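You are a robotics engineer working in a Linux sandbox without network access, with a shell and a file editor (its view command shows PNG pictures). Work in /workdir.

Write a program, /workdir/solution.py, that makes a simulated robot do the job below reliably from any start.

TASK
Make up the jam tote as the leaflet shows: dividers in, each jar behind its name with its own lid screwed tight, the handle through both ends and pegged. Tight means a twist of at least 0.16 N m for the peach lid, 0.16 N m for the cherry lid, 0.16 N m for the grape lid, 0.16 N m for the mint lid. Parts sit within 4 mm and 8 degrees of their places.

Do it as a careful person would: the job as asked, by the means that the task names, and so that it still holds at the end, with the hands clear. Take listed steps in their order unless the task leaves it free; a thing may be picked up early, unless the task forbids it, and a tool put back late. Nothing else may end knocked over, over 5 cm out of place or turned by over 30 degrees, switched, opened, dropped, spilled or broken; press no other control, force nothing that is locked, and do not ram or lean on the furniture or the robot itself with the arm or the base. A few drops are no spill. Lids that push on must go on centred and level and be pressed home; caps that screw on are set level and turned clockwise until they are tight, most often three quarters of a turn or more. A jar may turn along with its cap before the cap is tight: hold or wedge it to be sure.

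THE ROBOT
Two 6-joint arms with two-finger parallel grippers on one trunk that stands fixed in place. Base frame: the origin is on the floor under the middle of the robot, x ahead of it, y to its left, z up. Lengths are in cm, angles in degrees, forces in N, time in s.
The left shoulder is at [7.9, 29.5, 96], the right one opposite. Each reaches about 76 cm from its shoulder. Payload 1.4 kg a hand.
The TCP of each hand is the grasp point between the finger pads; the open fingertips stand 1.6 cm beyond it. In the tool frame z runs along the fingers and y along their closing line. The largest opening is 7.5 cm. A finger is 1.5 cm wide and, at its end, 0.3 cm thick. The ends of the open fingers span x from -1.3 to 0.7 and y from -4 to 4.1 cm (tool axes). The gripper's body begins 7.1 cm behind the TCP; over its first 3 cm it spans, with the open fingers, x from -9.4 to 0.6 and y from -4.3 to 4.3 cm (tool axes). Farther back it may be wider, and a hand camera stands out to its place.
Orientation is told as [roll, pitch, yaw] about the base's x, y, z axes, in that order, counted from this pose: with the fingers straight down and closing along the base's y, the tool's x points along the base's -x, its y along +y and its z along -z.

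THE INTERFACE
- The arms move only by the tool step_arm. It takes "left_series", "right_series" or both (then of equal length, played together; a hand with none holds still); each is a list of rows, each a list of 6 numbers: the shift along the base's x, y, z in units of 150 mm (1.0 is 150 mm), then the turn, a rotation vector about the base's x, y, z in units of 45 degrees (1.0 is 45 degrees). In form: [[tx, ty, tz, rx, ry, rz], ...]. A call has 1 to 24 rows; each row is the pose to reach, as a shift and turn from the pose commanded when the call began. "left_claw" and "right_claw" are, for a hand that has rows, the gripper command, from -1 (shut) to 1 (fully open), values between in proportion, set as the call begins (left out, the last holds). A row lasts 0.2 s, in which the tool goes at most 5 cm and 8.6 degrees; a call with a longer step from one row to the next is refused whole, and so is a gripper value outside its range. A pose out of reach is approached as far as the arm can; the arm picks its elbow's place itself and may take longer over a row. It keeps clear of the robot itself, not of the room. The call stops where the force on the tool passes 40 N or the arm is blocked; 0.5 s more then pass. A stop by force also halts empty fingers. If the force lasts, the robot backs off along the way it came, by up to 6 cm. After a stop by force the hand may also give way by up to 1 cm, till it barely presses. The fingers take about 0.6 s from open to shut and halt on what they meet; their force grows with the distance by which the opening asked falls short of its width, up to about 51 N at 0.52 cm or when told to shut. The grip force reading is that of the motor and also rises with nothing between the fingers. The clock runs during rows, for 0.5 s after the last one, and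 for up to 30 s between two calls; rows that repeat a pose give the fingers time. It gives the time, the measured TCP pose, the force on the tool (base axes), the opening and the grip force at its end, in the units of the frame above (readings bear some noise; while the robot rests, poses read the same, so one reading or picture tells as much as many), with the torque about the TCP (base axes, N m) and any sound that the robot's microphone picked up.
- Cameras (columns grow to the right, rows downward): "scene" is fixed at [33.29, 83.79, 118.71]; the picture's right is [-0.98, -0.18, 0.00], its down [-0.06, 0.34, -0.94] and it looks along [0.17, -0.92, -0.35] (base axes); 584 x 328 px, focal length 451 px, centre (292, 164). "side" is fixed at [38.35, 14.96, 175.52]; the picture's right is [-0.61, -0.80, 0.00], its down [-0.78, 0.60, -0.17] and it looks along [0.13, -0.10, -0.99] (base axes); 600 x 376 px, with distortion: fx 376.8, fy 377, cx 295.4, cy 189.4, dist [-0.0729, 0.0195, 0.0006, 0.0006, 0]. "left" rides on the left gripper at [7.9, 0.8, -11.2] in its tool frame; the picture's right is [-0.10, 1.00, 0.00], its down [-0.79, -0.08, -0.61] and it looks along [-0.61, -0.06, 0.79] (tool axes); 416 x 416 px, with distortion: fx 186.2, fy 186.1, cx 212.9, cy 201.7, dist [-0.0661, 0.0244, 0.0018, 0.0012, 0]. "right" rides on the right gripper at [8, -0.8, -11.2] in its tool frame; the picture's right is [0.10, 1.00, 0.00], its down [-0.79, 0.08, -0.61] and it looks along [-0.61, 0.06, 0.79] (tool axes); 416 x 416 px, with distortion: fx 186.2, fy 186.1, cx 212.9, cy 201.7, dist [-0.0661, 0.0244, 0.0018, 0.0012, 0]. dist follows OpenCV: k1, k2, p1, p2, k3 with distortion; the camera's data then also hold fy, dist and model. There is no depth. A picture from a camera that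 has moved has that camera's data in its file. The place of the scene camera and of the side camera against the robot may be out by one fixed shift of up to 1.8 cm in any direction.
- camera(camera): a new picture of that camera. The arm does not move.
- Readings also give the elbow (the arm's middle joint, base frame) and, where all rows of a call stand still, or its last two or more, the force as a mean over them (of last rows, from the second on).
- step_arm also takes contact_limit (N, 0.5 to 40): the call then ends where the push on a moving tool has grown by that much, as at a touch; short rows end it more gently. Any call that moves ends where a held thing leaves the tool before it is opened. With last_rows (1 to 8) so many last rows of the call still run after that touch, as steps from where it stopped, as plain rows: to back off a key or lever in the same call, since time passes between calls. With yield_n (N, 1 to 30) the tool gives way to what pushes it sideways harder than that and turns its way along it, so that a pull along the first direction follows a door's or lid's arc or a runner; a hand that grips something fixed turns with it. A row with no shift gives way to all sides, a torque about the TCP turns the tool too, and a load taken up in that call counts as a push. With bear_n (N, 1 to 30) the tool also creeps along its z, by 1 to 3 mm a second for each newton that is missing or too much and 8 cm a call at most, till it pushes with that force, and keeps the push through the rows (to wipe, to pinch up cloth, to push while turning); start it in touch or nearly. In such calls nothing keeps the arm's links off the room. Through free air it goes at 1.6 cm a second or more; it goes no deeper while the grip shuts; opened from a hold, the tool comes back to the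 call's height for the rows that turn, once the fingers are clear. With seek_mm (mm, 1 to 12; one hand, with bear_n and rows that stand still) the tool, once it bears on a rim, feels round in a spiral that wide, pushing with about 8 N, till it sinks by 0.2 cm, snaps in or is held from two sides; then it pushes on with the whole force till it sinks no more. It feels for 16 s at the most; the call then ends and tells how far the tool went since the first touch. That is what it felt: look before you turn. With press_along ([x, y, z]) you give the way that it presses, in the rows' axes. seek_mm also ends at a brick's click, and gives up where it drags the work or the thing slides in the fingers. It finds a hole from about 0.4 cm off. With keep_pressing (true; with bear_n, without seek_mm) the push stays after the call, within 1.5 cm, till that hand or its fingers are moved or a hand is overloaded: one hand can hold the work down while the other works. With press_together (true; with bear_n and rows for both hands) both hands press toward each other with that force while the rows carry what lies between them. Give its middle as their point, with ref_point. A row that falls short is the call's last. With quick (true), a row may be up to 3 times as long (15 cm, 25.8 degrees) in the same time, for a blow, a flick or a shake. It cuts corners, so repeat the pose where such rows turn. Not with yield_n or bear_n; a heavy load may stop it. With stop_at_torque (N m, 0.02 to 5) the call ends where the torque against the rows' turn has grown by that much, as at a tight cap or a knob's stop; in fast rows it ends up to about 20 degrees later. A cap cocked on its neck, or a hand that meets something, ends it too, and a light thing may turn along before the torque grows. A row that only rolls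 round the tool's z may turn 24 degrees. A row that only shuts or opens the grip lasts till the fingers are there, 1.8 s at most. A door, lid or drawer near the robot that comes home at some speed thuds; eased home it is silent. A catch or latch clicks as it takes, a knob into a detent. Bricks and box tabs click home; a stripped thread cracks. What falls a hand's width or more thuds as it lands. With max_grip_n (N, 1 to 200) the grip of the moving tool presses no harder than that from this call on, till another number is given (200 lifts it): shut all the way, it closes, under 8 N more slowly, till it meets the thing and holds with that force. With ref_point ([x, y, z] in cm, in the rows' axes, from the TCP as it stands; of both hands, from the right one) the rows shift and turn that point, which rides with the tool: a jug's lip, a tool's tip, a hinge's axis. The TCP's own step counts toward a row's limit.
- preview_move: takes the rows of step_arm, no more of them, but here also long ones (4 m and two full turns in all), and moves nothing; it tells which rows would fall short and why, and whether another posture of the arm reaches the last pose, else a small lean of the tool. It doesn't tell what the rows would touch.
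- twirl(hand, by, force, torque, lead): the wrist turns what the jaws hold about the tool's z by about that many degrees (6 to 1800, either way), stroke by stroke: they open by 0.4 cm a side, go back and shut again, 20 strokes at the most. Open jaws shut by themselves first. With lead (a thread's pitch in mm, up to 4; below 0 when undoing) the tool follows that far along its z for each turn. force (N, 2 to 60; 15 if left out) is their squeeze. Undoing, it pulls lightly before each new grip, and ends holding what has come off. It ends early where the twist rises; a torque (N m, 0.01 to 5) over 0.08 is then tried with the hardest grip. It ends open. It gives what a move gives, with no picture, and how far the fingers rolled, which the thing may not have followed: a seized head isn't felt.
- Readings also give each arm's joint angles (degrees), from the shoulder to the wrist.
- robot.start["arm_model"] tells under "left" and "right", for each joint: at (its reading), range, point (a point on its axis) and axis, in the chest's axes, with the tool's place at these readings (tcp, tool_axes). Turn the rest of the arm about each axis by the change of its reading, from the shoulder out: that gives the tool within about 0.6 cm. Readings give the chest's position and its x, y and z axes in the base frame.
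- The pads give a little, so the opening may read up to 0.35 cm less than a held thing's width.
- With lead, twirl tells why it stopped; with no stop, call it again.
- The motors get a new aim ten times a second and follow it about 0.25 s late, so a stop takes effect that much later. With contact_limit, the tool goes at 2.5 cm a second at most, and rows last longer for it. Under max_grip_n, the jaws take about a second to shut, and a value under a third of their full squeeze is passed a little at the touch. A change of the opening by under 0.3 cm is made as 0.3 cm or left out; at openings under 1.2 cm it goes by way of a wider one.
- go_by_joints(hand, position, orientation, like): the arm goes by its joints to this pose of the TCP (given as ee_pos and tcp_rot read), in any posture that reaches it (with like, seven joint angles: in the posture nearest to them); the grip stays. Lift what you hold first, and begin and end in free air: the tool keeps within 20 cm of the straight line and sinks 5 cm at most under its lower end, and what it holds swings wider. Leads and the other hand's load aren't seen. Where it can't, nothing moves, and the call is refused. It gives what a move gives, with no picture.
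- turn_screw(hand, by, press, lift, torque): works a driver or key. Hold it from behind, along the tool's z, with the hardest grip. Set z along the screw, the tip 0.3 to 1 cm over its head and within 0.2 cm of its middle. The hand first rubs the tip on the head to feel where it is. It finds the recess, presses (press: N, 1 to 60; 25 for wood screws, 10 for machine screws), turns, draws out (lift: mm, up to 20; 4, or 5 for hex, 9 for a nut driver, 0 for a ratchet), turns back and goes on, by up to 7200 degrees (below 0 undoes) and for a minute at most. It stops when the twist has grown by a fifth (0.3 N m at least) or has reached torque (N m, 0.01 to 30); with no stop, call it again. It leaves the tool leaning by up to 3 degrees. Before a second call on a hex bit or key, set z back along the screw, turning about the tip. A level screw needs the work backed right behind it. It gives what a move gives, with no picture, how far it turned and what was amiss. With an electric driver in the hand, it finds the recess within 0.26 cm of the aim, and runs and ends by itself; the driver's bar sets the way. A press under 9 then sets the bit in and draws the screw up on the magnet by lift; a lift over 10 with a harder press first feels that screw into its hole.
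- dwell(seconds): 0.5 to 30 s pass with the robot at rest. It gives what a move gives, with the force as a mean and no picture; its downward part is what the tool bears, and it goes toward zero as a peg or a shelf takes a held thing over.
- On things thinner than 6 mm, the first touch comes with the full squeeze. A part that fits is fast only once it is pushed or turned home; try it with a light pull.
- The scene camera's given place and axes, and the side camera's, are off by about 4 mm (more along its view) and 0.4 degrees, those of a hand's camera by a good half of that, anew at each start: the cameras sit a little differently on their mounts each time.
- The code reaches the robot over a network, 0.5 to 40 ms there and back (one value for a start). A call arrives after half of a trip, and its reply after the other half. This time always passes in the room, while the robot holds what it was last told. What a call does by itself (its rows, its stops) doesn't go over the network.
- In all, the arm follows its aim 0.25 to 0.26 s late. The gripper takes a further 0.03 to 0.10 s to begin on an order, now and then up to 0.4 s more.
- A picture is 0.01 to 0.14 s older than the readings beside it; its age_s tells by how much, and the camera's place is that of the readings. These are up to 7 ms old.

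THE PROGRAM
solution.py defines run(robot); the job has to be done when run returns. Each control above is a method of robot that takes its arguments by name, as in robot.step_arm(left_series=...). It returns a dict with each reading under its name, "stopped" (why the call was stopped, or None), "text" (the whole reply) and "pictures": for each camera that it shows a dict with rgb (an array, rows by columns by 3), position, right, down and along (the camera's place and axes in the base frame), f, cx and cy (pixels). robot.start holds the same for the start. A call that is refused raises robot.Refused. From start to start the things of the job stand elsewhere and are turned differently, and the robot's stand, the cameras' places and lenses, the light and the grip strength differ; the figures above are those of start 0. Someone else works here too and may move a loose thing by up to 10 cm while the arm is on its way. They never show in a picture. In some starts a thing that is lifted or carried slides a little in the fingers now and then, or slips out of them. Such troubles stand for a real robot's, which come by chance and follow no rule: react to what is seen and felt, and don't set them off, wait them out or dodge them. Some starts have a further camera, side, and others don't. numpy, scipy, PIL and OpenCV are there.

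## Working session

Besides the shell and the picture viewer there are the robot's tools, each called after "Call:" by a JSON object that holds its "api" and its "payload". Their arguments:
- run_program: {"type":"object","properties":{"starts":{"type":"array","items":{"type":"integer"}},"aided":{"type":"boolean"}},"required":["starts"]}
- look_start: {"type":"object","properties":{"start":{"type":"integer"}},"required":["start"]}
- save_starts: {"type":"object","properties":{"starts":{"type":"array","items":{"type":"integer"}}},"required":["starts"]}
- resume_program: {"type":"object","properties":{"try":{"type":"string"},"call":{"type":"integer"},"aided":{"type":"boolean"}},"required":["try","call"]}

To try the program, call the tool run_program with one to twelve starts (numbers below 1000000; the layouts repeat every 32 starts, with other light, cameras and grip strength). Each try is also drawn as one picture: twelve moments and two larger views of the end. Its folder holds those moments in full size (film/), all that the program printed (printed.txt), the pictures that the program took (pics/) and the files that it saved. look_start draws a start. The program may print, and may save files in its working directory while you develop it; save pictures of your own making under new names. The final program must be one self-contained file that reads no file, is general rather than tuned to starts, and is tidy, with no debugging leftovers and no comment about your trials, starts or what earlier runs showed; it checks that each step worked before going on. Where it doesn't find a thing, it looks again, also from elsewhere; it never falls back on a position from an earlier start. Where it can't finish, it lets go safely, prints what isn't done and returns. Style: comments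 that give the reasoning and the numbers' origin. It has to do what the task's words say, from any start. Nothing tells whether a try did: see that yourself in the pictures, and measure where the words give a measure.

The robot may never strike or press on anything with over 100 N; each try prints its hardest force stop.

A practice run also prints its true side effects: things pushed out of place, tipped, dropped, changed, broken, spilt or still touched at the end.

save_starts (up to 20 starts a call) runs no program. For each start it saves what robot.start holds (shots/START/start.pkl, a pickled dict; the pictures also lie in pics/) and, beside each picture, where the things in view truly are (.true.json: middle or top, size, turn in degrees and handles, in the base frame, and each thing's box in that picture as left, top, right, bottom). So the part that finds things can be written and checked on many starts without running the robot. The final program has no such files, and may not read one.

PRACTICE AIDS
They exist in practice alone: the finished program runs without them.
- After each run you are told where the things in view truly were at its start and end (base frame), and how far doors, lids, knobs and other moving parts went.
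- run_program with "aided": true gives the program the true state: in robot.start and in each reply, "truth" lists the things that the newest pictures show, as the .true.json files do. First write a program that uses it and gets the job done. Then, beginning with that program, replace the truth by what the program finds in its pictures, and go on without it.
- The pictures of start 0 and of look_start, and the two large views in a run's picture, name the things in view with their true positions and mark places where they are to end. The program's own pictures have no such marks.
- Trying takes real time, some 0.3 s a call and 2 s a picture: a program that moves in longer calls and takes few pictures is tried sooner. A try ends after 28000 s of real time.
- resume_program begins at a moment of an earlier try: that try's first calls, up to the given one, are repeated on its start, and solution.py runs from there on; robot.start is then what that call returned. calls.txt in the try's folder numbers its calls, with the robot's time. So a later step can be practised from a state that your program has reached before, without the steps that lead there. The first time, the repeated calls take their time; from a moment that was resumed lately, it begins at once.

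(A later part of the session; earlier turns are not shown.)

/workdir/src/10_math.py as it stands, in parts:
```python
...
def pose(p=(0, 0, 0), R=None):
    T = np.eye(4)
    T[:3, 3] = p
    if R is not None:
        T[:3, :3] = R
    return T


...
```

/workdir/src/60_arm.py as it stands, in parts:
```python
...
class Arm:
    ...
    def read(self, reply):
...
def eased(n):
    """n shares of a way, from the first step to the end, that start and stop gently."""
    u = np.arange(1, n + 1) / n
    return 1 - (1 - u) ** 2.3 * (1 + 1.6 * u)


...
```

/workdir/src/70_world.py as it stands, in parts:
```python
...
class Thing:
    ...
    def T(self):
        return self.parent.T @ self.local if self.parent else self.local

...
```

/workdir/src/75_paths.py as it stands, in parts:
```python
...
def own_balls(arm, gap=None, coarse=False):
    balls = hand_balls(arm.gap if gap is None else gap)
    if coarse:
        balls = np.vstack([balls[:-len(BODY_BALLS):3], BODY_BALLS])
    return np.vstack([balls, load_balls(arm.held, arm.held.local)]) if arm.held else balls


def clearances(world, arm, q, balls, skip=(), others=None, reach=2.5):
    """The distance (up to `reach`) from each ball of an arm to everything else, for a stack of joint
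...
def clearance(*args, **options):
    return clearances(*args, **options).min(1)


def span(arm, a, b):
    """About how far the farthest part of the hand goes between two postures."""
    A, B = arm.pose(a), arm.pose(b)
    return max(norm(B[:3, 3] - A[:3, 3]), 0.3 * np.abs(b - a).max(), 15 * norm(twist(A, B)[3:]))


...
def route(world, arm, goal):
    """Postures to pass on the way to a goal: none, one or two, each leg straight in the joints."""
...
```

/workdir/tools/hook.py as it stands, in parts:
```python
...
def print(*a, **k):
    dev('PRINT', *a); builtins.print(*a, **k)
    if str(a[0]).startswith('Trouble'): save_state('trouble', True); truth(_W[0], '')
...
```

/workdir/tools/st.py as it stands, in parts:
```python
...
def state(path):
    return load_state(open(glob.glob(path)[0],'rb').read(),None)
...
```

```bash
cd /workdir; grep -n "Trouble" runs/039_start113/dev.txt | cut -c1-150; awk '/STATE put-the-right-divider/{f=1} f{print} /STATE put-the-peach/{exit}' runs/039_start113/dev.txt | cut -c1-250 | head -60
```

```text
44:[79] PRINT Trouble (put the peach jar behind its name): the right hand met something
60:[99] PRINT Trouble (put the peach jar behind its name): the left hand met something
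105:[167] PRINT Trouble (put the grape jar behind its name): the grape jar slipped out
359:[638] PRINT Trouble (screw the grape lid tight): the grape lid does not show on its jar
389:[690] PRINT Trouble (screw the grape lid tight): the grape lid does not show on its jar
439:[774] PRINT Trouble (set the cherry lid on): the right hand met something
460:[796] PRINT Trouble (set the cherry lid on): the right hand met something
539:[946] PRINT Trouble (put the handle through both ends): the left arm would meet the robot
[72] STATE put-the-right-divider-in
[74] travel calls 1 0.0s left at [-24.38  39.17  26.2 ] course -8 tilt 15 q [ -0. -98.  90.  82.   1.  13.] err [-0.12 -0.1  -0.17]
[76] travel calls 2 0.4s right at [ 4.45 21.91  9.13] course 45 tilt 60 q [ 37. -26.  44.   9.  -9.  -3.] err [ 0.03  0.06 -0.04]
[77] look True 0.2s r 0.66/456 [-0.01  0.03  0.01] | peach jar 0.54/88 [ 0.08  0.06  0.   -0.   -0.02 -0.  ]
[79] pick TROUBLE the right hand met something
[79] PRINT Trouble (put the peach jar behind its name): the right hand met something
[79] STATE trouble
[79] TRUTH divider [55.9, -3.8, 77.0] yaw -90.0 tilt 0; divider [55.9, -14.3, 77.0] yaw -89.0 tilt 0; peach jam jar [61.0, 13.5, 77.4] yaw -90.0 tilt 0; cherry jam jar [46.3, 15.0, 77.4] yaw -53.0 tilt 0; grape jam jar [54.3, 9.7, 77.4] yaw 124.0 til
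[80] travel calls 1 0.2s right at [-1.39  0.37 12.81] course -0 tilt 45 q [ 32. -50.  68.  36.  30.  18.] err [0.07 0.07 0.14]
[81] look True 0.5s r 0.81/1795 [-0.03 -0.03 -0.05] | tote 0.80/1325 [ 0.02  0.01 -0.01  0.02  0.02 -0.05]
[81] recover calls 2 0.9s 
[83] travel calls 1 0.0s right at [-22.15 -24.79  26.2 ] course 12 tilt 15 q [ -9. -94.  86.  81.  -7. -20.] err [ 0.04 -0.06 -0.13]
[84] travel calls 1 0.0s left at [ 4.34 22.33  9.13] course 15 tilt 60 q [-26. -47.  82.   1. -35. -19.] err [-0.03 -0.17  0.13]
[85] look True 0.2s l 0.70/438 [ 0.17 -0.15  0.09] | peach jar 0.61/96 [-0.04  0.   -0.    0.03 -0.05 -0.  ]
[88] look True 0.2s l 0.71/373 [-0.04  0.06 -0.01] | peach jar 0.50/45 [ 0.02 -0.01 -0.    0.   -0.01 -0.  ]
[90] settle calls 2 0.0s (True, array([-0.02, -0.  ,  0.09, -0.01, -0.13, -0.01]))
[93] pick calls 12 1.0s left peach jar gap 3.87
[95] travel calls 2 1.0s left at [-0.08  7.11 18.95] course -90 tilt 60 q [-22. -34.  31.  58.  52.  55.] err [-0.1  -0.18  0.53]
[96] look True 0.3s l 0.83/757 [-0.21  0.02 -0.06] | tote 0.80/207 [-0.02  0.02 -0.01  0.   -0.03 -0.3 ] | peach jar 0.73/92 [-0.26  0.04 -0.03  1.08  0.7  -0.14]
[97] travel calls 1 0.0s right at [-8.89  1.13 11.17] course -26 tilt 52 q [ 38. -66. 102.  14.  37.  58.] err [-0.02 -0.09  0.05]
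[99] set_in TROUBLE the left hand met something
[99] PRINT Trouble (put the peach jar behind its name): the left hand met something
[99] STATE trouble
[99] TRUTH divider [55.9, -3.8, 77.0] yaw -90.0 tilt 0; divider [55.9, -14.3, 77.0] yaw -89.0 tilt 0; peach jam jar [55.8, -2.4, 90.3] yaw 166.0 tilt 1; cherry jam jar [46.3, 15.0, 77.4] yaw -53.0 tilt 0; grape jam jar [54.3, 9.7, 77.4] yaw 124.0 til
[101] travel calls 1 0.4s right at [ 1.22 -2.76 10.43] course 35 tilt 36 q [ 12. -40.  52.  50. -27. -10.] err [-0.11  0.28 -0.01]
[102] look True 0.6s r 0.78/1842 [-0.02 -0.02 -0.03] | tote 0.78/1124 [-0.01 -0.02 -0.    0.01  0.12  0.22]
[102] recover calls 3 1.2s 
[104] travel calls 2 0.5s right at [-22.15 -24.79  26.2 ] course 12 tilt 15 q [ -9. -94.  86.  81.  -7. -20.] err [-0.03  0.1   0.04]
[105] travel calls 1 0.0s left at [-0.09  7.14 18.88] course -90 tilt 60 q [-22. -34.  32.  57.  53.  56.] err [-0.11 -0.28  0.16]
[106] look True 0.3s l 0.82/752 [-0.04 -0.02 -0.11] | tote 0.77/212 [ 0.02  0.03 -0.01  0.02 -0.04 -0.21] | peach jar 0.77/89 [-0.06 -0.   -0.13  0.3   0.34 -0.05]
[107] travel calls 1 0.0s right at [-9.72  1.46 10.73] course -31 tilt 50 q [ 40. -62.  93.  30.  41.  65.] err [ 0.01 -0.04 -0.06]
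[112] look True 0.8s l 0.85/790 [0.04 0.07 0.09] r 0.76/1359 [ 0.   -0.03  0.06] | tote 0.83/973 [ 0.01 -0.   -0.01 -0.03 -0.05  0.02] | peach jar 0.53/46 [ 0.04  0.12  0.1  -0.59 -0.1   0.05]
[116] settle calls 4 0.1s (True, array([ 0.07, -0.14,  0.06,  0.12, -0.21,  1.71]))
[118] look True 1.1s l 0.84/718 [ 0.03 -0.   -0.  ] r 0.77/1333 [-0.    0.01  0.  ] | tote 0.83/917 [ 0.02  0.01  0.   -0.01 -0.   -0.13] | peach jar 0.61/60 [-0.03 -0.02 -0.23  0.59 -2.33  0.04]
[122] settle calls 4 0.1s (True, array([ 0.12,  0.09, -0.1 ,  0.12,  0.06, -0.56]))
[123] dipped [-0.15  0.04  2.67  0.39  0.65  0.68] 3.1999999999999997
[123] set_in calls 16 2.1s 
[126] press_home calls 3 0.0s (np.True_, array([-0.12, -0.17,  0.14, -0.96,  0.17, -0.25]))
[130] look True 0.9s l 0.85/889 [-0.03 -0.03 -0.07] r 0.79/1320 [-0.01 -0.03 -0.01] | tote 0.84/947 [ 0.02  0.   -0.   -0.04 -0.03  0.03] | peach jar 0.72/28 [-0.01  0.04 -0.14  0.17 -0.07  0.03]
[130] verify peach jar [-0.15 -0.14  0.01] 0.7619530229666407 (0.7184666795553454, 28)
[130] STATE put-the-peach-jar-behind-its-name
```

```bash
cd /workdir && grep -E "^\[(7[7-9]|9[5-9]|11[0-9]|77[0-4]|79[3-6])\]" runs/039_start113/moves.txt | cut -c1-260; awk '/STATE put-the-mint/{f=1} f{print} /STATE put-the-grape/{exit}' runs/039_start113/dev.txt | cut -c1-210 | grep -v "^.[0-9]*. travel" | head -40; grep "^\[167\] TRUTH" runs/039_start113/dev.txt | tr ';' '\n' | grep -i "grape jam\|tote"
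```

```text
[78] r q [ 36.9 -24.6  43.5   6.7  -8.7  -3. ] asked [-0.01  2.    0.   -1.88 -0.06  0.09] first [-0.    0.77  0.04 -0.76 -0.02  0.04] miss [ 0.06 -0.16 -0.8  -0.28 -0.14  0.25] j - xyz miss [0.27 0.37 0.86] F [-1.6 -1.4  2.3]
[79] r q [ 36.9 -26.5  44.6   8.9  -8.3  -3.5] asked [-0.05 -1.84  0.8   2.16  0.2  -0.34] first [-0.03 -1.18  0.54  1.36  0.13 -0.22] miss [ 0.05 -0.07  0.3   0.02  0.18 -0.15] j - xyz miss [-0.08 -0.07 -0.14] F [ 1.8  1.4 -0.8]
[95] l q [-22.3 -33.8  31.1  58.   52.1  54.9] asked [  3.85  12.39 -51.62  57.66  88.47  74.07] first [ 0.39 -2.3  -1.86  5.42  6.23  5.22] miss [ 0.07  0.19  0.47 -0.4  -0.53 -0.3 ] j - xyz miss [ 0.1   0.16 -0.49] F [-2.9  1.  -1.8]
[97] r q [ 38.2 -66.3 101.7  14.2  37.5  57.7] asked [ 47.35  27.78  15.43 -66.86  44.35  77.39] first [ 2.86  1.68  0.93 -4.03  2.68  4.67] miss [ 0.07  0.14 -0.05 -0.13 -0.02  0.12] j - xyz miss [ 0.01  0.09 -0.05] F [-0.3 -0.7  1.1]
[98] l q [-21.9 -33.6  39.3  50.1  52.6  55.6] asked [ 0.6  -0.54  7.69 -7.04  0.75  0.78] first [ 0.12 -0.25  1.86 -1.59  0.16  0.16] miss [-0.14  0.57  0.84 -1.09 -0.26 -0.1 ] j - xyz miss [-0.04 -0.07 -0.92] F [ 1.8 -0.5 -0.6]
[99] l q [-22.4 -34.   30.9  58.3  52.   54.9] asked [-0.46 -0.03 -8.53  8.16 -0.47 -0.69] first [-0.08 -0.14 -1.17  1.25 -0.08 -0.12] miss [-0.03 -0.3   0.15  0.04 -0.17  0.  ] j - xyz miss [-0.03  0.02  0.17] F [-3.4  1.9 -2.2]
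[110] l q [-20.8 -32.2  47.3  40.6  53.7  57.7] asked [ 0.45  1.79  3.73 -5.14  0.52  0.27] first [ 0.09  0.31  0.9  -1.13  0.11  0.05] miss [-0.15 -0.26 -0.24  0.33 -0.34  0.25] j - xyz miss [ 0.04 -0.09  0.28] F [ 1.  -0.7  0.3]
[113] l q [-20.7 -31.   45.2  43.3  53.5  58.3] asked [ 0.    1.25 -1.59  1.84 -0.09  0.5 ] first [ 0.    1.25 -1.59  1.84 -0.09  0.5 ] miss [ 0.14 -0.   -0.54  0.83 -0.05  0.08] j 011111 xyz miss [0.06 0.14 0.18] F [-4.2  0.4 -1.6]
[114] l q [-20.7 -30.4  44.9  42.9  54.1  58.7] asked [-0.14  0.7  -0.56 -0.28  0.7   0.67] first [-0.08  0.39 -0.31 -0.15  0.39  0.37] miss [ 0.13 -0.12  0.3  -0.07 -0.17 -0.3 ] j 011111 xyz miss [-0.    0.17 -0.08] F [-3.8  0.  -0.6]
[115] l q [-20.7 -30.5  45.1  42.8  54.1  58.7] asked [ 0.    0.19 -0.74  1.21  0.12  0.65] first [ 0.    0.19 -0.74  1.21  0.12  0.65] miss [ 0.01 -0.26  0.87 -1.31 -0.12 -0.66] j 011111 xyz miss [ 0.06 -0.   -0.08] F [-2.7  1.1 -0.6]
[116] l q [-20.7 -29.6  43.1  45.2  54.7  60.4] asked [-0.01  0.96 -1.97  1.86  0.77  1.41] first [-0.    0.53 -1.08  1.02  0.42  0.78] miss [ 0.04 -0.04  0.    0.49 -0.16  0.34] j 011111 xyz miss [-0.06  0.11 -0.05] F [-4.6  1.6 -0.9]
[119] l q [-20.6 -31.6  46.5  40.9  52.9  53.7] asked [ 0.   -1.97  3.12 -3.95 -1.99 -6.72] first [ 0.   -1.97  3.12 -3.95 -1.99 -6.72] miss [ 0.05 -0.12  0.31 -0.38  0.24 -0.03] j 011111 xyz miss [-0.01  0.    0.03] F [ 4.7 -1.4 -2.4]
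[771] r q [ -0.7 -45.   71.3  24.7  -3.4   4.3] asked [-20.98   3.35  16.16 -28.79   6.43  12.32] first [-2.03  0.94 -3.01  1.45  0.19  0.34] miss [ 1.11 -0.78 -0.57 -0.08 -4.01  1.12] j - xyz miss [0.59 2.27 1.06] F [-0.5  4.1  6.1]
[773] r q [ -0.8 -44.8  72.1  19.5  -3.6   4.3] asked [-0.68  2.22  1.33 -2.7   2.06 -0.71] first [-0.19  0.58  0.42 -0.76  0.57 -0.2 ] miss [ 0.61 -2.05 -0.51 -2.49 -2.24  0.7 ] j - xyz miss [1.78 1.25 2.68] F [-1.7  1.4 12.3]
[774] r q [ -0.8 -45.4  71.7  22.   -3.8   4. ] asked [ 0.08 -0.16 -0.82  5.18  0.16  0.02] first [ 0.03 -0.1  -0.3   2.06  0.06  0.  ] miss [-0.11 -0.44  0.33 -2.75 -0.4  -0.34] j - xyz miss [ 0.95 -0.02  0.75] F [ 1.   3.6 -1.8]
[793] r q [-10.7 -33.6  45.8  59.7 -38.3 -64.3] asked [ 0.    1.62  3.6  -5.22 -0.12 -0.15] first [ 0.    0.28  0.86 -1.14 -0.03 -0.03] miss [-0.13  0.11  0.33 -0.02 -0.06 -0.07] j - xyz miss [-0.17 -0.08 -0.25] F [-0.6  0.6  0.4]
[794] r q [-10.6 -31.4  47.5  55.2 -38.4 -64.3] asked [ 0.15  2.15  2.13 -4.69 -0.06 -0.07] first [ 0.04  0.55  0.68 -1.34 -0.02 -0.02] miss [-0.09 -0.   -0.37  0.2  -0.07  0.06] j - xyz miss [ 0.1  -0.08  0.18] F [ 0.6 -0.7  2.1]
[795] r q [-10.8 -29.5  49.2  51.6 -40.1 -64.9] asked [ 0.1   2.8   1.81 -4.44 -0.06 -0.21] first [ 0.02  0.54  0.47 -0.97 -0.01 -0.04] miss [-0.25 -0.87 -0.12  0.76 -1.59 -0.33] j - xyz miss [0.08 0.17 0.97] F [-0.1 -2.9  3.2]
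[796] r q [-10.7 -31.8  47.9  54.9 -38.5 -64. ] asked [ 0.16 -1.93 -1.69  3.68  1.65  0.54] first [ 0.04 -0.57 -0.4   0.99  0.46  0.15] miss [-0.05 -0.4   0.37 -0.32 -0.02  0.3 ] j - xyz miss [ 0.02 -0.04  0.2 ] F [ 0.  -0.3 -0.6]
[158] STATE put-the-mint-jar-behind-its-name
[161] look True 1.0s l 0.77/827 [ 0.04 -0.07  0.08] | grape jar 0.45/118 [-0.03 -0.03 -0.    0.02 -0.04 -0.  ]
[164] look True 0.8s l 0.72/645 [-0.    0.02 -0.02] | grape jar 0.35/89 [ 0.   -0.01 -0.    0.    0.02 -0.  ]
[164] settle calls 0 0.0s (True, array([ 0.07, -0.18, -0.04, -0.08, -0.24, -0.34]))
[166] pick calls 8 2.4s left grape jar gap 3.77
[167] STOPPED stopped in row 6 (left hand): the held thing left the tool; the commanded pose is now the measured one
[167] PRINT Trouble (put the grape jar behind its name): the grape jar slipped out
[167] STATE trouble
[167] TRUTH divider [56.0, -3.8, 77.0] yaw -90.0 tilt 0; divider [55.9, -14.3, 77.0] yaw -90.0 tilt 0; peach jam jar [55.9, -1.2, 78.0] yaw 162.0 tilt 0; cherry jam jar [46.3, 15.0, 77.4] yaw -53.0 tilt 0; grap
[172] look True 0.4s r 0.84/1600 [ 0.02 -0.01  0.01] | tote 0.84/1049 [ 0.02 -0.01 -0.01  0.11  0.08  0.12]
[172] recover calls 5 1.8s 
[176] look True 0.3s l 0.78/1050 [0.05 0.02 0.03]
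[178] look True 0.3s r 0.81/1206 [0.   0.03 0.07]
[181] look True 0.3s l 0.84/781 [0.03 0.01 0.1 ] | grape jar 0.55/93 [ 0.06 -0.    0.   -0.03 -0.01  0.  ]
[186] look True 0.8s l 0.72/357 [-0.02  0.01 -0.02] | grape jar 0.34/89 [ 0.01 -0.    0.    0.03 -0.   -0.  ]
[186] settle calls 0 0.0s (True, array([-0.03, -0.14, -0.11, -0.33, -0.12, -0.01]))
[189] pick calls 11 1.7s left grape jar gap 3.77
[192] look True 1.4s l 0.82/1299 [-0.06 -0.06  0.02] | tote 0.84/624 [ 0.02  0.04  0.01 -0.03 -0.    0.1 ] | grape jar 0.37/88 [-0.03 -0.07 -0.    0.67  0.11 -0.07]
[197] look True 2.9s l 0.79/1453 [ 0.06  0.08 -0.03] r 0.75/950 [0.01 0.04 0.05] | tote 0.80/1244 [-0.01 -0.02  0.01 -0.01 -0.    0.02] | grape jar 0.39/137 [ 0.06  0.07 -0.03 -0.12  0.41  0.11]
[199] settle calls 2 0.0s (True, array([-0.08, -0.1 ,  0.14, -0.16,  0.01,  0.46]))
[200] dipped [-0.14  0.11  2.52  0.41  0.89 -0.28] 3.1999999999999997
[200] set_in calls 7 3.0s 
[202] press_home calls 2 0.0s (np.True_, array([ 0.09,  0.04, -0.1 , -0.2 , -0.08,  0.43]))
[206] look True 2.9s l 0.83/1255 [-0.05 -0.06 -0.03] r 0.77/928 [-0.01 -0.02 -0.03] | tote 0.82/1060 [ 0.02  0.03  0.01  0.02 -0.01 -0.02] | grape jar 0.36/79 [ 0.06 -0.    0.1   0.32 -0.09 -0.02]
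[207] look True 1.0s l 0.83/1235 [ 0.05 -0.01  0.1 ] | grape jar 0.33/56 [-0.03  0.   -0.   -0.05 -0.06 -0.03]
[207] verify grape jar [ 0.14  0.01 -0.01] 0.25309314140718464 (0.3318794731486256, 56)
[207] STATE put-the-grape-jar-behind-its-name
 grape jam jar [54.3, 9.7, 77.4] yaw 124.0 tilt 0
 wooden tote [55.9, -9.1, 81.1] yaw -90.0 tilt 0
```

```bash
cd /workdir && awk -F'[][]' '$2>=618 && $2<=800' runs/039_start113/dev.txt | grep -v "settle\|TRUTH\|STATE trouble" | sed -e 's/(0\.[0-9]*, [0-9]*)//' -e 's/ q \[[^]]*\]//' | cut -c1-215 | head -90
```

```text
[619] press_home calls 2 0.0s (np.True_, array([-0.09, -0.11, -0.03, -0.21,  0.32, -0.05]))
[620] TEXT ["right hand out of reach, approached as far as the arm can: row 1 (row 1: the arm can't take that pose from this posture; short by 0.0 cm and 4.0 degrees)"]
[624] look True 2.3s l 0.80/883 [ 0.06  0.09 -0.04] r 0.79/1283 [-0.04  0.02 -0.09] | grape jar 0.00/0 [ 0.02 -0.06  0.01  0.05  0.05 -0.02] | grape lid 0.36/86 [ 0.09 -0.09  0.15  2.27  2.92 -0.04]
[624] STATE set-the-grape-lid-on
[626] travel calls 2 0.0s right at [-0.16 -3.25 13.2 ] course 90 tilt 30 err [ 0.06  0.03 -0.04]
[627] look True 0.3s r 0.78/1026 [-0.11 -0.02  0.02] | tote 0.81/337 [ 0.05  0.08 -0.03  0.25  0.08  0.02]
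[629] travel calls 2 0.1s left at [-5.75  7.01 13.63] course -51 tilt 48 err [ 0.15  0.13 -0.03]
[631] look True 2.3s l 0.81/1158 [-0.03  0.    0.04] r 0.79/1026 [ 0.01 -0.02 -0.02] | grape jar 0.00/0 [-0.02 -0.   -0.02 -0.1   0.05  0.03] | grape lid 0.41/86 [-0.02  0.01  0.01 -0.1   0.09  0.03]
[636] look True 2.7s l 0.82/1131 [-0.    0.01  0.02] r 0.80/963 [-0.02  0.   -0.01] | grape jar 0.00/0 [ 0.04  0.01 -0.01 -0.05  0.02 -0.09] | grape lid 0.30/45 [ 0.05  0.02 -0.02 -0.06  0.06 -0.09]
[638] look True 2.7s l 0.83/1116 [ 0.02 -0.02  0.03] r 0.81/977 [-0.03  0.03 -0.04] | grape jar 0.00/0 [ 0.01 -0.05 -0.01 -0.04  0.   -0.01] | grape lid 0.30/44 [ 0.01 -0.05 -0.05 -0.02  0.02 -0.01]
[638] PRINT Trouble (screw the grape lid tight): the grape lid does not show on its jar
[640] travel calls 1 0.0s right at [ 2.95 -4.84 10.86] course 38 tilt 33 err [-0.15  0.07 -0.12]
[641] look True 0.4s r 0.68/1421 [-0.01  0.03 -0.05] | tote 0.63/853 [-0.02 -0.01  0.03 -0.    0.12  0.24]
[641] recover calls 3 1.2s 
[642] travel calls 1 0.0s left at [-24.38  39.17  26.2 ] course -8 tilt 15 err [-0.13 -0.05 -0.03]
[643] travel calls 1 0.0s right at [-1.76  0.72 10.19] course 62 tilt 26 err [ 0.1  -0.28  0.02]
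[644] look True 0.4s r 0.68/1468 [-0.02 -0.03 -0.01]
[645] travel calls 1 0.0s right at [-0.18 -3.39 13.06] course 88 tilt 30 err [-0.16  0.4  -0.02]
[646] look True 0.4s r 0.79/1041 [-0.09  0.06  0.  ] | tote 0.79/350 [ 0.05  0.02 -0.02  0.14 -0.05 -0.1 ]
[647] travel calls 1 0.0s left at [-11.26   4.03  11.27] course -91 tilt 45 err [-0.03  0.01 -0.04]
[649] look True 0.8s l 0.82/1084 [ 0.   -0.02  0.04] r 0.79/1035 [-0.01  0.02 -0.  ] | grape jar 0.00/0 [-0.01  0.04 -0.01 -0.    0.15 -0.01] | grape lid 0.51/70 [ 0.04 -0.   -0.    0.02  0.17 -0.02]
[654] look True 2.7s l 0.81/1028 [-0.02 -0.02 -0.01] r 0.82/994 [ 0.01 -0.03  0.  ] | grape jar 0.00/0 [-0.03  0.01  0.01 -0.01  0.01 -0.02] | grape lid 0.40/55 [-0.08  0.03  0.01  0.    0.02 -0.02]
[654] turner grape right 30 87.5 40.0 REL -88.0 150.0 [56.0, -11.8, 78.0] 80.6 0 [([55.9, -9.1, 81.1], -90.0)]
[662] look True 2.7s l 0.81/1018 [0.02 0.01 0.  ] r 0.86/975 [-0.01  0.02  0.03] | grape jar 0.00/0 [-0.07 -0.04  0.01 -0.05 -0.08 -0.06] | grape lid 0.43/48 [-0.22 -0.08  0.01 -0.03 -0.08 -0.06]
[662] stroke total 48 + 0 z 4.61 [-0.31 -0.33]  REL -126.0 141.0 [55.6, -12.0, 78.0] 80.6 0 [([55.9, -9.1, 81.1], -90.0)]
[668] look True 2.6s l 0.82/1017 [-0.01  0.   -0.01] r 0.85/1005 [-0.01  0.03  0.02] | grape jar 0.00/0 [ 0.02 -0.05  0.   -0.04 -0.03  0.04] | grape lid 0.43/51 [ 0.05 -0.19  0.   -0.03 -0.04  0.03]
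[668] stroke total 96 + 0 z 4.61 [-0.23 -0.5 ]  REL -172.0 140.0 [55.6, -12.1, 78.0] 80.5 0 [([55.9, -9.1, 81.1], -90.0)]
[676] look True 0.9s l 0.82/1019 [0.02 0.01 0.  ] r 0.86/981 [-0.01  0.01  0.03] | grape jar 0.00/0 [ 0.02  0.03 -0.   -0.01 -0.   -0.03] | grape lid 0.48/56 [ 0.09  0.13 -0.01 -0.04 -0.02 -0.03]
[676] stroke total 143 + 0 z 4.61 [-0.14 -0.32]  REL 142.0 139.0 [55.8, -11.9, 78.0] 80.5 0 [([55.9, -9.1, 81.1], -90.0)]
[682] look True 2.6s l 0.82/1009 [-0.04 -0.01  0.  ] r 0.87/976 [-0.    0.03  0.02] | grape jar 0.00/0 [ 0.01 -0.03 -0.   -0.04 -0.02 -0.02] | grape lid 0.41/52 [ 0.01 -0.13 -0.01 -0.07 -0.04 -0.02]
[682] stroke total 191 + 0 z 4.60 [-0.17 -0.49]  REL 101.0 133.0 [55.6, -12.0, 78.0] 80.4 0 [([55.9, -9.1, 81.1], -90.0)]
[688] look True 2.7s l 0.81/1010 [-0.01 -0.   -0.01] r 0.86/986 [-0.03  0.02  0.02] | grape jar 0.00/0 [ 0.04 -0.05 -0.   -0.01 -0.01  0.01] | grape lid 0.26/53 [ 0.16 -0.2  -0.01 -0.02 -0.02  0.01]
[690] look True 2.2s l 0.81/1011 [ 0.   -0.01 -0.  ] r 0.87/978 [ 0.02 -0.02  0.  ] | grape jar 0.00/0 [ 0.    0.   -0.   -0.01  0.   -0.01] | grape lid 0.28/54 [ 0.01 -0.01 -0.01 -0.02 -0.   -0.01]
[690] PRINT Trouble (screw the grape lid tight): the grape lid does not show on its jar
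[692] travel calls 1 0.0s right at [-2.79 -2.37 11.76] course 72 tilt 44 err [ 0.    0.09 -0.01]
[693] look True 0.4s r 0.62/1063 [-0.03 -0.03 -0.12] | tote 0.55/569 [ 0.01 -0.04  0.   -0.01  0.13  0.26]
[693] recover calls 3 1.0s 
[694] travel calls 1 0.0s left at [-24.38  39.17  26.2 ] course -8 tilt 15 err [ 0.21 -0.13  0.  ]
[695] travel calls 1 0.0s right at [-1.94  0.28 11.74] course 45 tilt 28 err [ 0.   -0.22 -0.24]
[696] look True 0.3s r 0.73/1477 [ 0.05 -0.07 -0.08]
[697] travel calls 1 0.0s right at [-0.16 -3.52 10.27] course 88 tilt 25 err [ 0.05 -0.08 -0.12]
[698] look True 0.4s r 0.82/1085 [-0.05  0.02  0.05] | tote 0.83/389 [ 0.01  0.05 -0.02  0.14 -0.05 -0.11]
[700] travel calls 2 0.0s left at [-11.16   5.62  15.57] course -128 tilt 30 err [-0.05  0.08 -0.04]
[702] look True 0.9s l 0.79/771 [ 0.04 -0.    0.02] r 0.82/1069 [ 0.   -0.01 -0.  ] | grape jar 0.00/0 [-0.01 -0.02  0.   -0.04  0.02 -0.05] | grape lid 0.64/70 [-0.01 -0.07  0.01 -0.05  0.04 -0.05]
[706] look True 0.9s l 0.76/648 [-0.   -0.01  0.02] r 0.81/1001 [-0.01 -0.02 -0.01] | grape jar 0.00/0 [-0.   -0.    0.   -0.11 -0.    0.03] | grape lid 0.53/67 [ 0.    0.    0.   -0.15  0.    0.03]
[706] turner grape right 25 87.5 30.0 REL 55.0 131.0 [55.8, -12.0, 78.0] 80.4 0 [([55.9, -9.1, 81.1], -91.0)]
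[712] look True 0.9s l 0.75/649 [ 0.02  0.03 -0.01] r 0.82/986 [-0.01 -0.    0.01] | grape jar 0.00/0 [-0.05 -0.03  0.   -0.04 -0.03 -0.05] | grape lid 0.57/62 [-0.17 -0.01  0.   -0.07 -0.02 -0.05]
[712] stroke total 297 + 0 z 4.31 [-0.24 -0.23]  REL 17.0 112.0 [55.6, -12.0, 78.0] 80.3 0 [([55.9, -9.1, 81.1], -91.0)]
[718] look True 2.4s l 0.74/616 [ 0.01  0.   -0.01] r 0.83/1011 [-0.02 -0.02  0.01] | grape jar 0.00/0 [ 0.08 -0.25  0.01  0.01  0.03  0.03] | grape lid 0.38/58 [ 0.28 -0.87  0.02  0.06  0.05  0.03]
[718] stroke total 354 + 0 z 4.32 [ 0.07 -1.07]  REL 16.0 56.0 [55.6, -12.1, 78.0] 80.3 0 [([55.9, -9.1, 81.1], -91.0)]
[726] look True 0.7s l 0.77/651 [ 0.    0.03 -0.01] r 0.83/996 [-0.03 -0.01  0.04] | grape jar 0.00/0 [-0.06  0.2   0.   -0.09 -0.01 -0.02] | grape lid 0.62/68 [-0.26  0.78 -0.01 -0.22 -0.   -0.02]
[726] stroke total 354 + 24 z 4.31 [-0.27 -0.06]  REL 15.0 34.0 [55.6, -11.8, 78.0] 80.3 0 [([55.9, -9.1, 81.1], -91.0)]
[734] look True 0.8s l 0.76/625 [-0.01  0.    0.01] r 0.83/983 [-0.01 -0.    0.01] | grape jar 0.00/0 [-0.02  0.01 -0.    0.01  0.01  0.01] | grape lid 0.56/65 [-0.05  0.03  0.   -0.02  0.03  0.01]
[734] stroke total 354 + 49 z 4.31 [-0.25 -0.25]  REL 13.0 17.0 [55.6, -12.1, 78.0] 80.3 0 [([55.9, -9.1, 81.1], -91.0)]
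[740] look True 2.5s l 0.75/629 [-0.02 -0.01 -0.  ] r 0.83/985 [-0.02  0.01  0.04] | grape jar 0.00/0 [-0.01  0.01 -0.   -0.04 -0.02 -0.06] | grape lid 0.52/60 [-0.    0.01 -0.   -0.08 -0.01 -0.06]
[740] stroke total 354 + 73 z 4.31 [-0.23 -0.26]  REL 9.0 -3.0 [55.6, -12.1, 78.0] 80.3 0 [([55.9, -9.1, 81.1], -91.0)]
[743] look True 0.9s l 0.76/639 [ 0.01 -0.    0.01] r 0.81/1001 [-0.07 -0.04 -0.16] | grape jar 0.00/0 [ 0.02 -0.02  0.   -0.05  0.03  0.1 ] | grape lid 0.51/66 [ 0.01 -0.01  0.   -0.09  0.08  0.1 ]
[747] look True 0.9s l 0.77/625 [-0.01  0.   -0.  ] r 0.83/1011 [0.02 0.01 0.  ] | grape jar 0.00/0 [-0.   -0.01 -0.   -0.01  0.02 -0.08] | grape lid 0.63/69 [ 0.04 -0.01  0.   -0.1   0.01 -0.08]
[747] centred [-0.19 -0.26] REL 9.0 -3.0 [55.7, -12.1, 78.0] 80.3 0 [([55.9, -9.1, 81.1], -91.0)]
[750] look True 0.9s l 0.79/525 [ 0.01  0.01 -0.01] r 0.76/1522 [ 0.03  0.02 -0.1 ] | grape jar 0.00/0 [ 0.01 -0.01  0.    0.07 -0.01  0.09] | grape lid 0.62/92 [ 0.01 -0.03 -0.    0.21 -0.05  0.09]
[754] look True 0.9s l 0.79/526 [-0.01 -0.01 -0.01] r 0.77/1522 [ 0.01 -0.    0.01] | grape jar 0.00/0 [-0.    0.02 -0.    0.06  0.    0.06] | grape lid 0.64/95 [-0.01  0.02 -0.    0.12  0.04  0.06]
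[754] centred [-0.21 -0.28] REL 10.0 -4.0 [55.6, -12.1, 78.0] 80.3 0 [([55.9, -9.1, 81.1], -91.0)]
[757] look True 0.8s l 0.76/626 [ 0.   -0.   -0.01] r 0.84/988 [-0.   -0.    0.04] | grape jar 0.00/0 [-0.01  0.    0.   -0.07 -0.03 -0.08] | grape lid 0.55/61 [-0.02  0.01  0.   -0.15 -0.07 -0.08]
[761] look True 2.5s l 0.75/611 [-0.    0.01  0.  ] r 0.82/988 [-0.04 -0.02 -0.02] | grape jar 0.00/0 [ 0.07 -0.21  0.    0.05  0.02  0.02] | grape lid 0.38/53 [ 0.27 -0.82  0.01  0.12  0.02  0.02]
[761] centred [ 0.05 -1.09] REL 10.0 -3.0 [55.7, -12.1, 78.0] 80.3 0 [([55.9, -9.1, 81.1], -91.0)]
[764] look True 0.9s l 0.79/533 [-0.    0.01  0.01] r 0.77/1525 [ 0.02  0.04 -0.09] | grape jar 0.00/0 [-0.07  0.23  0.    0.01  0.03  0.06] | grape lid 0.61/96 [-0.25  0.77 -0.    0.05  0.11  0.06]
[768] look True 0.8s l 0.80/542 [-0.01  0.    0.  ] r 0.78/1524 [ 0.02 -0.03  0.  ] | grape jar 0.00/0 [-0.01  0.05 -0.   -0.    0.01  0.04] | grape lid 0.66/98 [-0.04  0.15 -0.01  0.03  0.06  0.04]
[768] centred [-0.24 -0.21] REL 10.0 -4.0 [55.6, -12.0, 78.0] 80.3 0 [([55.9, -9.1, 81.1], -91.0)]
[769] STATE screw-the-grape-lid-tight
[771] travel calls 1 0.8s right at [  4.33 -22.41   5.33] course -5 tilt 35 err [-0.58 -2.27 -1.09]
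[772] look True 0.6s r 0.53/366 [0.09 0.19 0.09] | cherry lid 0.85/73 [-0.01 -0.08 -0.02  0.01 -0.01 -0.  ]
[774] pick TROUBLE the right hand met something
[774] PRINT Trouble (set the cherry lid on): the right hand met something
[775] travel calls 1 0.0s left at [-8.25  5.86  9.8 ] course -141 tilt 24 err [ 0.01 -0.05  0.15]
[776] look True 1.2s l 0.53/1055 [-0.02 -0.06  0.03] | tote 0.36/532 [ 1.51 -5.67  0.03 -0.77  1.55 -4.53]
[776] recover calls 2 1.5s 
[778] travel calls 2 0.0s left at [-24.38  39.17  26.2 ] course -8 tilt 15 err [-0.09  0.07  0.06]
[780] travel calls 2 0.2s right at [ 0.86 -2.32 11.09] course 51 tilt 26 err [0.12 0.2  0.25]
[781] look True 0.4s r 0.65/1400 [0.02 0.01 0.01]
[782] travel calls 1 0.0s right at [-15.31  -1.41   7.5 ] course 84 tilt 11 err [ 0.11  0.09 -0.13]
[783] look True 0.2s r 0.69/993 [0.08 0.07 0.06]
[784] travel calls 1 0.0s right at [-22.15 -24.79  26.2 ] course 12 tilt 15 err [ 0.12 -0.04  0.14]
[785] travel calls 1 0.0s left at [-6.77 15.98  8.18] course -25 tilt 35 err [ 0.1  -0.13 -0.04]
[786] look True 0.2s l 0.81/730 [ 0.01 -0.03  0.  ]
[787] travel calls 1 0.0s right at [ -5.52 -16.65   9.45] course -12 tilt 28 err [0.71 0.14 0.55]
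[788] look True 0.3s r 0.71/1060 [0.09 0.03 0.11]
[789] travel calls 1 0.3s right at [  5.49 -10.82  13.02] course -4 tilt 50 err [ 0.09 -0.31  0.15]
[790] look True 0.3s r 0.64/1023 [0.   0.03 0.03]
[791] travel calls 1 0.3s right at [  4.66 -23.11  10.81] course 60 tilt 40 err [0.22 0.25 0.23]
[792] look True 0.3s r 0.74/675 [ 0.01  0.12 -0.03] | cherry lid 0.85/69 [-0.03 -0.    0.01  0.04 -0.04 -0.  ]
```

```bash
cd /workdir && ls runs/039_start113/ | grep -v look | tr '\n' ' '; ls runs/039_start113/film; grep -n -m3 -A3 "^ *76[89]\b" runs/039_start113/calls.txt | cut -c1-300 | head -12; grep -E "^\[(76[5-9]|77[01])\]" runs/039_start113/moves.txt | cut -c1-260; cat tools/st.py
```

```text
calls.txt dev.txt film film.png moves.txt pics printed.txt solution.py state_0047_put-the-left-divider-in.pkl state_0072_put-the-right-divider-in.pkl state_0079_trouble.pkl state_0099_trouble.pkl state_0130_put-the-peach-jar-behind-its-name.pkl state_0158_put-the-mint-jar-behind-its-name.pkl state_0167_trouble.pkl state_0207_put-the-grape-jar-behind-its-name.pkl state_0236_put-the-cherry-jar-behind-its-name.pkl state_0263_set-the-peach-lid-on.pkl state_0412_screw-the-peach-lid-tight.pkl state_0439_set-the-mint-lid-on.pkl state_0598_screw-the-mint-lid-tight.pkl state_0624_set-the-grape-lid-on.pkl state_0638_trouble.pkl state_0690_trouble.pkl state_0769_screw-the-grape-lid-tight.pkl state_0774_trouble.pkl state_0796_trouble.pkl state_0830_set-the-cherry-lid-on.pkl state_0931_screw-the-cherry-lid-tight.pkl state_0946_trouble.pkl state_0997_put-the-handle-through-both-ends.pkl state_1027_peg-the-handles-left-end.pkl state_1053_peg-the-handles-right-end.pkl state_1056_end.pkl 00_0s.png
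01_54s.png
02_103s.png
03_170s.png
04_264s.png
05_410s.png
06_662s.png
07_820s.png
08_1010s.png
09_1250s.png
10_1544s.png
11_1859s.png
768:768 1346.3 s camera
769:769 1349.8 s step_arm
770-770 1351.9 s step_arm
771-771 1357.0 s step_arm
772-772 1357.1 s camera
[769] r q [ 19.1 -47.5  56.2  53.1  -6.   -9.1] asked [-0.03 -3.76 -7.51 11.24 -0.01 -0.02] first [-0.   -0.67 -0.8   1.46 -0.   -0.  ] miss [ 0.02 -0.25  0.54 -0.36 -0.01  0.03] j - xyz miss [-0.08 -0.   -0.04] F [-0.2  0.5 -1. ]
[771] r q [ -0.7 -45.   71.3  24.7  -3.4   4.3] asked [-20.98   3.35  16.16 -28.79   6.43  12.32] first [-2.03  0.94 -3.01  1.45  0.19  0.34] miss [ 1.11 -0.78 -0.57 -0.08 -4.01  1.12] j - xyz miss [0.59 2.27 1.06] F [-0.5  4.1  6.1]
exec(open('/workdir/tools/dev.py').read())
import types
os.chdir('/workdir/tmp'); sys.path.insert(0,'/workdir')
h=open('/workdir/tools/hook.py').read(); exec(h[h.index('_CLS = '):h.index('_run = run')].replace('_W[0] = w','pass')); os.chdir('/workdir')
def state(path):
    return load_state(open(glob.glob(path)[0],'rb').read(),None)
def load_pic(png):
    d=json.load(open(png[:-3]+'json')); d['rgb']=cv2.imread(png)[...,::-1]; return Picture(d)
def relook(w,png,**k):
    arm=getattr(w,png.split('_')[-1][:-4]); p=load_pic(png)
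    arm.q=arm.kin.solve(p.told@inv(arm.mount))[0]; arm.errors.fade('local',0); arm.errors.P+=np.diag((0.1*arm.errors.sigma)**2); arm.picture=lambda:p
    return w.look(arm,**k)
```

```bash
cd /workdir && cat > tmp/t8.py <<'E'
exec(open('/workdir/tools/st.py').read())
w=state('runs/039_start113/state_0769*'); a=w.right
print(a.q.round(1),a.T[:3,3],a.gap); a.gap=6.4
q0=a.q; goal=np.array([-0.7,-45,71.3,24.7,-3.4,4.3])-np.array([1.11,-.78,-.57,-.08,-4.01,1.12])
balls=own_balls(a,coarse=True)
print('ends',clearance(w,a,np.array([q0,goal]),balls))
qs=np.linspace(q0,goal,12); print('direct',clearance(w,a,qs,balls))
for k in range(6):
    r=route(w,a,goal); last=q0; out=[]
    for q in r:
        qs=np.linspace(last,q,60); c=clearances(w,a,qs,own_balls(a)); out.append((a.pose(q)[:3,3].round(1),(q-last).round(),c.min().round(2))); last=q
    print(out)
E
OMP_NUM_THREADS=1 python3 tmp/t8.py; ls runs/039_start113/pics | awk -F_ '$1>=765 && $1<=800' | head
```

```text
[ 19.1 -47.5  56.2  53.1  -6.   -9.1] [-0.92 -3.14 12.95] 5.3
ends [1.88 2.5 ]
direct [ 1.88  1.92  0.18  0.23  1.96  1.53  0.27 -0.74  0.05  1.75  2.5   2.5 ]
[(array([  4. , -12.3,  16.8]), array([-11.,   1.,  -9.,   3.,   3.,   6.]), np.float64(1.33)), (array([  4.4, -22.4,   5.4]), array([-10.,   3.,  24., -32.,   3.,   6.]), np.float64(1.71))]
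[(array([  2.5, -11.2,  16.7]), array([-9., -3., -2.,  1.,  4.,  7.]), np.float64(0.97)), (array([  4.6, -20.1,   8.9]), array([ -9.,   3.,  14., -22.,   4.,   7.]), np.float64(1.3)), (array([  4.4, -22.4,   5.4]), array([-3.,  3.,  4., -7., -2., -2.]), np.float64(2.5))]
[(array([  2.9, -13.1,  17.2]), array([-11.,  -3.,  -4.,   2.,   3.,   5.]), np.float64(0.93)), (array([  4.4, -22.4,   5.4]), array([-10.,   6.,  20., -30.,   4.,   7.]), np.float64(1.68))]
[(array([  1.4, -10.9,  19.1]), array([-8., -6., -3.,  4.,  4.,  8.]), np.float64(1.66)), (array([  4.4, -22.4,   5.4]), array([-13.,   9.,  19., -32.,   2.,   4.]), np.float64(1.25))]
[(array([  1. , -13.5,  18.4]), array([-11.,  -8.,   2.,   1.,   3.,   5.]), np.float64(0.9)), (array([  4.4, -22.4,   5.4]), array([-10.,  11.,  14., -30.,   4.,   7.]), np.float64(1.31))]
[(array([  2.1, -10.1,  16.6]), array([-8., -1., -7.,  5.,  0.,  0.]), np.float64(1.25)), (array([  5.6, -20.1,  10.9]), array([-11.,   4.,   8., -17.,   3.,   6.]), np.float64(1.34)), (array([  4.4, -22.4,   5.4]), array([ -2.,   0.,  14., -17.,   3.,   6.]), np.float64(2.5))]
766_left.json
766_left.png
767_right.json
767_right.png
772_left.json
772_left.png
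773_right.json
773_right.png
778_left.json
778_left.png
```

View /workdir/runs/039_start113/look0772.jpg

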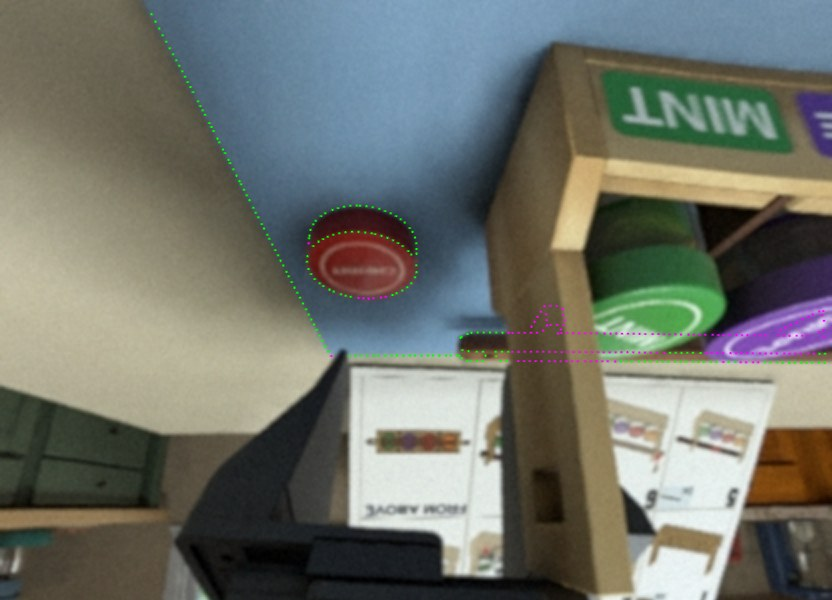

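```bash
cd /workdir && cat >> tmp/t8.py <<'E'
print()
first=np.array([-2.03,0.94,-3.01,1.45,0.19,0.34])
for n in (3,4,5,6,7,8):
    node=q0+first/eased(n)[0]
    if int(span(a,q0,node)/2.6)+2!=n: continue
    print(n,a.pose(node)[:3,3].round(1),node.round())
    for x,y in ((q0,node),(node,goal)):
        qs=np.linspace(x,y,40); B=own_balls(a); c=clearances(w,a,qs,B); cc=clearance(w,a,qs,balls)
        print(' fine',c.min(1)[::2].round(1),'\n coarse',cc[::2].round(1), 'worst ball',B[min(c.min(0).argmin(),len(B)-1)].round(1),c.min(0).argmin()>=len(B))
E
OMP_NUM_THREADS=1 python3 tmp/t8.py | tail -n +10; sed -n '/def distance/,/^$/p' src/20_shapes.py
```

```text
4 [ 3.2 -9.  15.4] [ 12. -44.  45.  58.  -5.  -8.]
 fine [1.9 2.3 2.5 2.5 2.5 2.5 2.2 2.  1.9 1.7 1.7 1.7 1.8 1.9 2.1 2.3 2.5 2.5 2.5 2.5] 
 coarse [1.9 2.3 2.5 2.5 2.5 2.5 2.3 2.1 2.  1.9 1.9 1.9 2.  2.1 2.3 2.5 2.5 2.5 2.5 2.5] worst ball [ 0.6 -3.6  0.8  0. ] False
 fine [2.5 2.5 2.5 2.5 2.2 1.6 1.2 0.8 0.6 0.5 0.2 0.4 0.8 1.1 1.7 2.3 2.5 2.5 2.5 2.5] 
 coarse [2.5 2.5 2.5 2.5 2.2 1.7 1.4 0.9 0.6 0.6 0.9 0.4 0.8 1.1 1.7 2.3 2.5 2.5 2.5 2.5] worst ball [ 0.6  4.9 -3.5  0. ] False
5 [  4.3 -11.   16.2] [  9. -43.  42.  60.  -5.  -7.]
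 fine [1.9 2.4 2.5 2.5 2.4 2.1 1.9 1.7 1.7 1.8 1.9 2.2 2.4 2.5 2.5 2.5 2.5 2.5 2.5 2.5] 
 coarse [1.9 2.4 2.5 2.5 2.4 2.2 2.  1.9 1.9 2.  2.2 2.4 2.5 2.5 2.5 2.5 2.5 2.5 2.5 2.5] worst ball [ 0.6 -3.6  0.8  0. ] False
 fine [2.5 2.5 2.5 2.5 2.3 2.  1.9 1.7 1.4 1.3 1.3 1.3 1.6 1.8 2.3 2.5 2.5 2.5 2.5 2.5] 
 coarse [2.5 2.5 2.5 2.5 2.3 2.1 1.9 1.7 1.6 1.7 1.4 1.3 1.6 1.8 2.3 2.5 2.5 2.5 2.5 2.5] worst ball [ 0.6  4.9 -3.5  0. ] False
6 [  5.3 -13.3  17. ] [  7. -42.  38.  62.  -5.  -7.]
 fine [1.9 2.5 2.5 2.5 2.1 1.8 1.7 1.8 1.9 2.3 2.5 2.5 2.5 2.5 2.5 2.5 2.5 2.5 2.5 2.5] 
 coarse [1.9 2.5 2.5 2.5 2.2 2.  1.9 1.9 2.2 2.5 2.5 2.5 2.5 2.5 2.5 2.5 2.5 2.5 2.5 2.5] worst ball [ 0.6 -3.6  0.8  0. ] False
 fine [2.5 2.5 2.5 2.5 2.5 2.5 2.5 2.5 2.5 2.5 2.5 2.5 2.4 2.5 2.5 2.5 2.5 2.5 2.5 2.5] 
 coarse [2.5 2.5 2.5 2.5 2.5 2.5 2.5 2.5 2.5 2.5 2.5 2.5 2.4 2.5 2.5 2.5 2.5 2.5 2.5 2.5] worst ball [ 0.6  5.3 -4.5  0. ] False
7 [  6.2 -15.7  17.9] [  4. -41.  34.  64.  -5.  -7.]
 fine [1.9 2.5 2.5 2.2 1.9 1.7 1.8 2.1 2.5 2.5 2.5 2.5 2.5 2.5 2.5 2.5 2.5 2.5 2.5 2.5] 
 coarse [1.9 2.5 2.5 2.3 2.  1.9 2.  2.3 2.5 2.5 2.5 2.5 2.5 2.5 2.5 2.5 2.5 2.5 2.5 2.5] worst ball [ 0.6 -3.6  0.8  0. ] False
 fine [2.5 2.5 2.5 2.5 2.5 2.5 2.5 2.5 2.5 2.5 2.5 2.5 2.5 2.5 2.5 2.5 2.5 2.5 2.5 2.5] 
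 coarse [2.5 2.5 2.5 2.5 2.5 2.5 2.5 2.5 2.5 2.5 2.5 2.5 2.5 2.5 2.5 2.5 2.5 2.5 2.5 2.5] worst ball [-0.5  3.4  1.6  0. ] False
8 [  6.9 -18.2  18.7] [  2. -40.  31.  66.  -4.  -6.]
 fine [1.9 2.5 2.5 2.  1.7 1.8 2.1 2.5 2.5 2.5 2.5 2.5 2.5 2.5 2.5 2.5 2.5 2.5 2.5 2.5] 
 coarse [1.9 2.5 2.5 2.1 1.9 2.  2.4 2.5 2.5 2.5 2.5 2.5 2.5 2.5 2.5 2.5 2.5 2.5 2.5 2.5] worst ball [ 0.6 -3.6  0.8  0. ] False
 fine [2.5 2.5 2.5 2.5 2.5 2.5 2.5 2.5 2.5 2.5 2.5 2.5 2.5 2.5 2.5 2.5 2.5 2.5 2.5 2.5] 
 coarse [2.5 2.5 2.5 2.5 2.5 2.5 2.5 2.5 2.5 2.5 2.5 2.5 2.5 2.5 2.5 2.5 2.5 2.5 2.5 2.5] worst ball [-0.5  3.4  1.6  0. ] False
    def distance(self, points, reach):
        """How far points lie outside the shape, a little short of the truth off its corners.
        Points farther off than their reach may read as infinitely far."""
        far = np.full(len(points), np.inf)
        near = np.flatnonzero(box_distance(points, self.low.min(0), self.high.max(0)) < reach)
        for normals, offsets, low, high in zip(self.normals, self.offsets, self.low, self.high) if len(near) else ():
            boxed = box_distance(points[near], low, high)
            close = boxed < reach[near]
            k = near[close]
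            far[k] = np.minimum(far[k], np.maximum((points[k] @ normals.T - offsets).max(1), boxed[close]))
        return far
```

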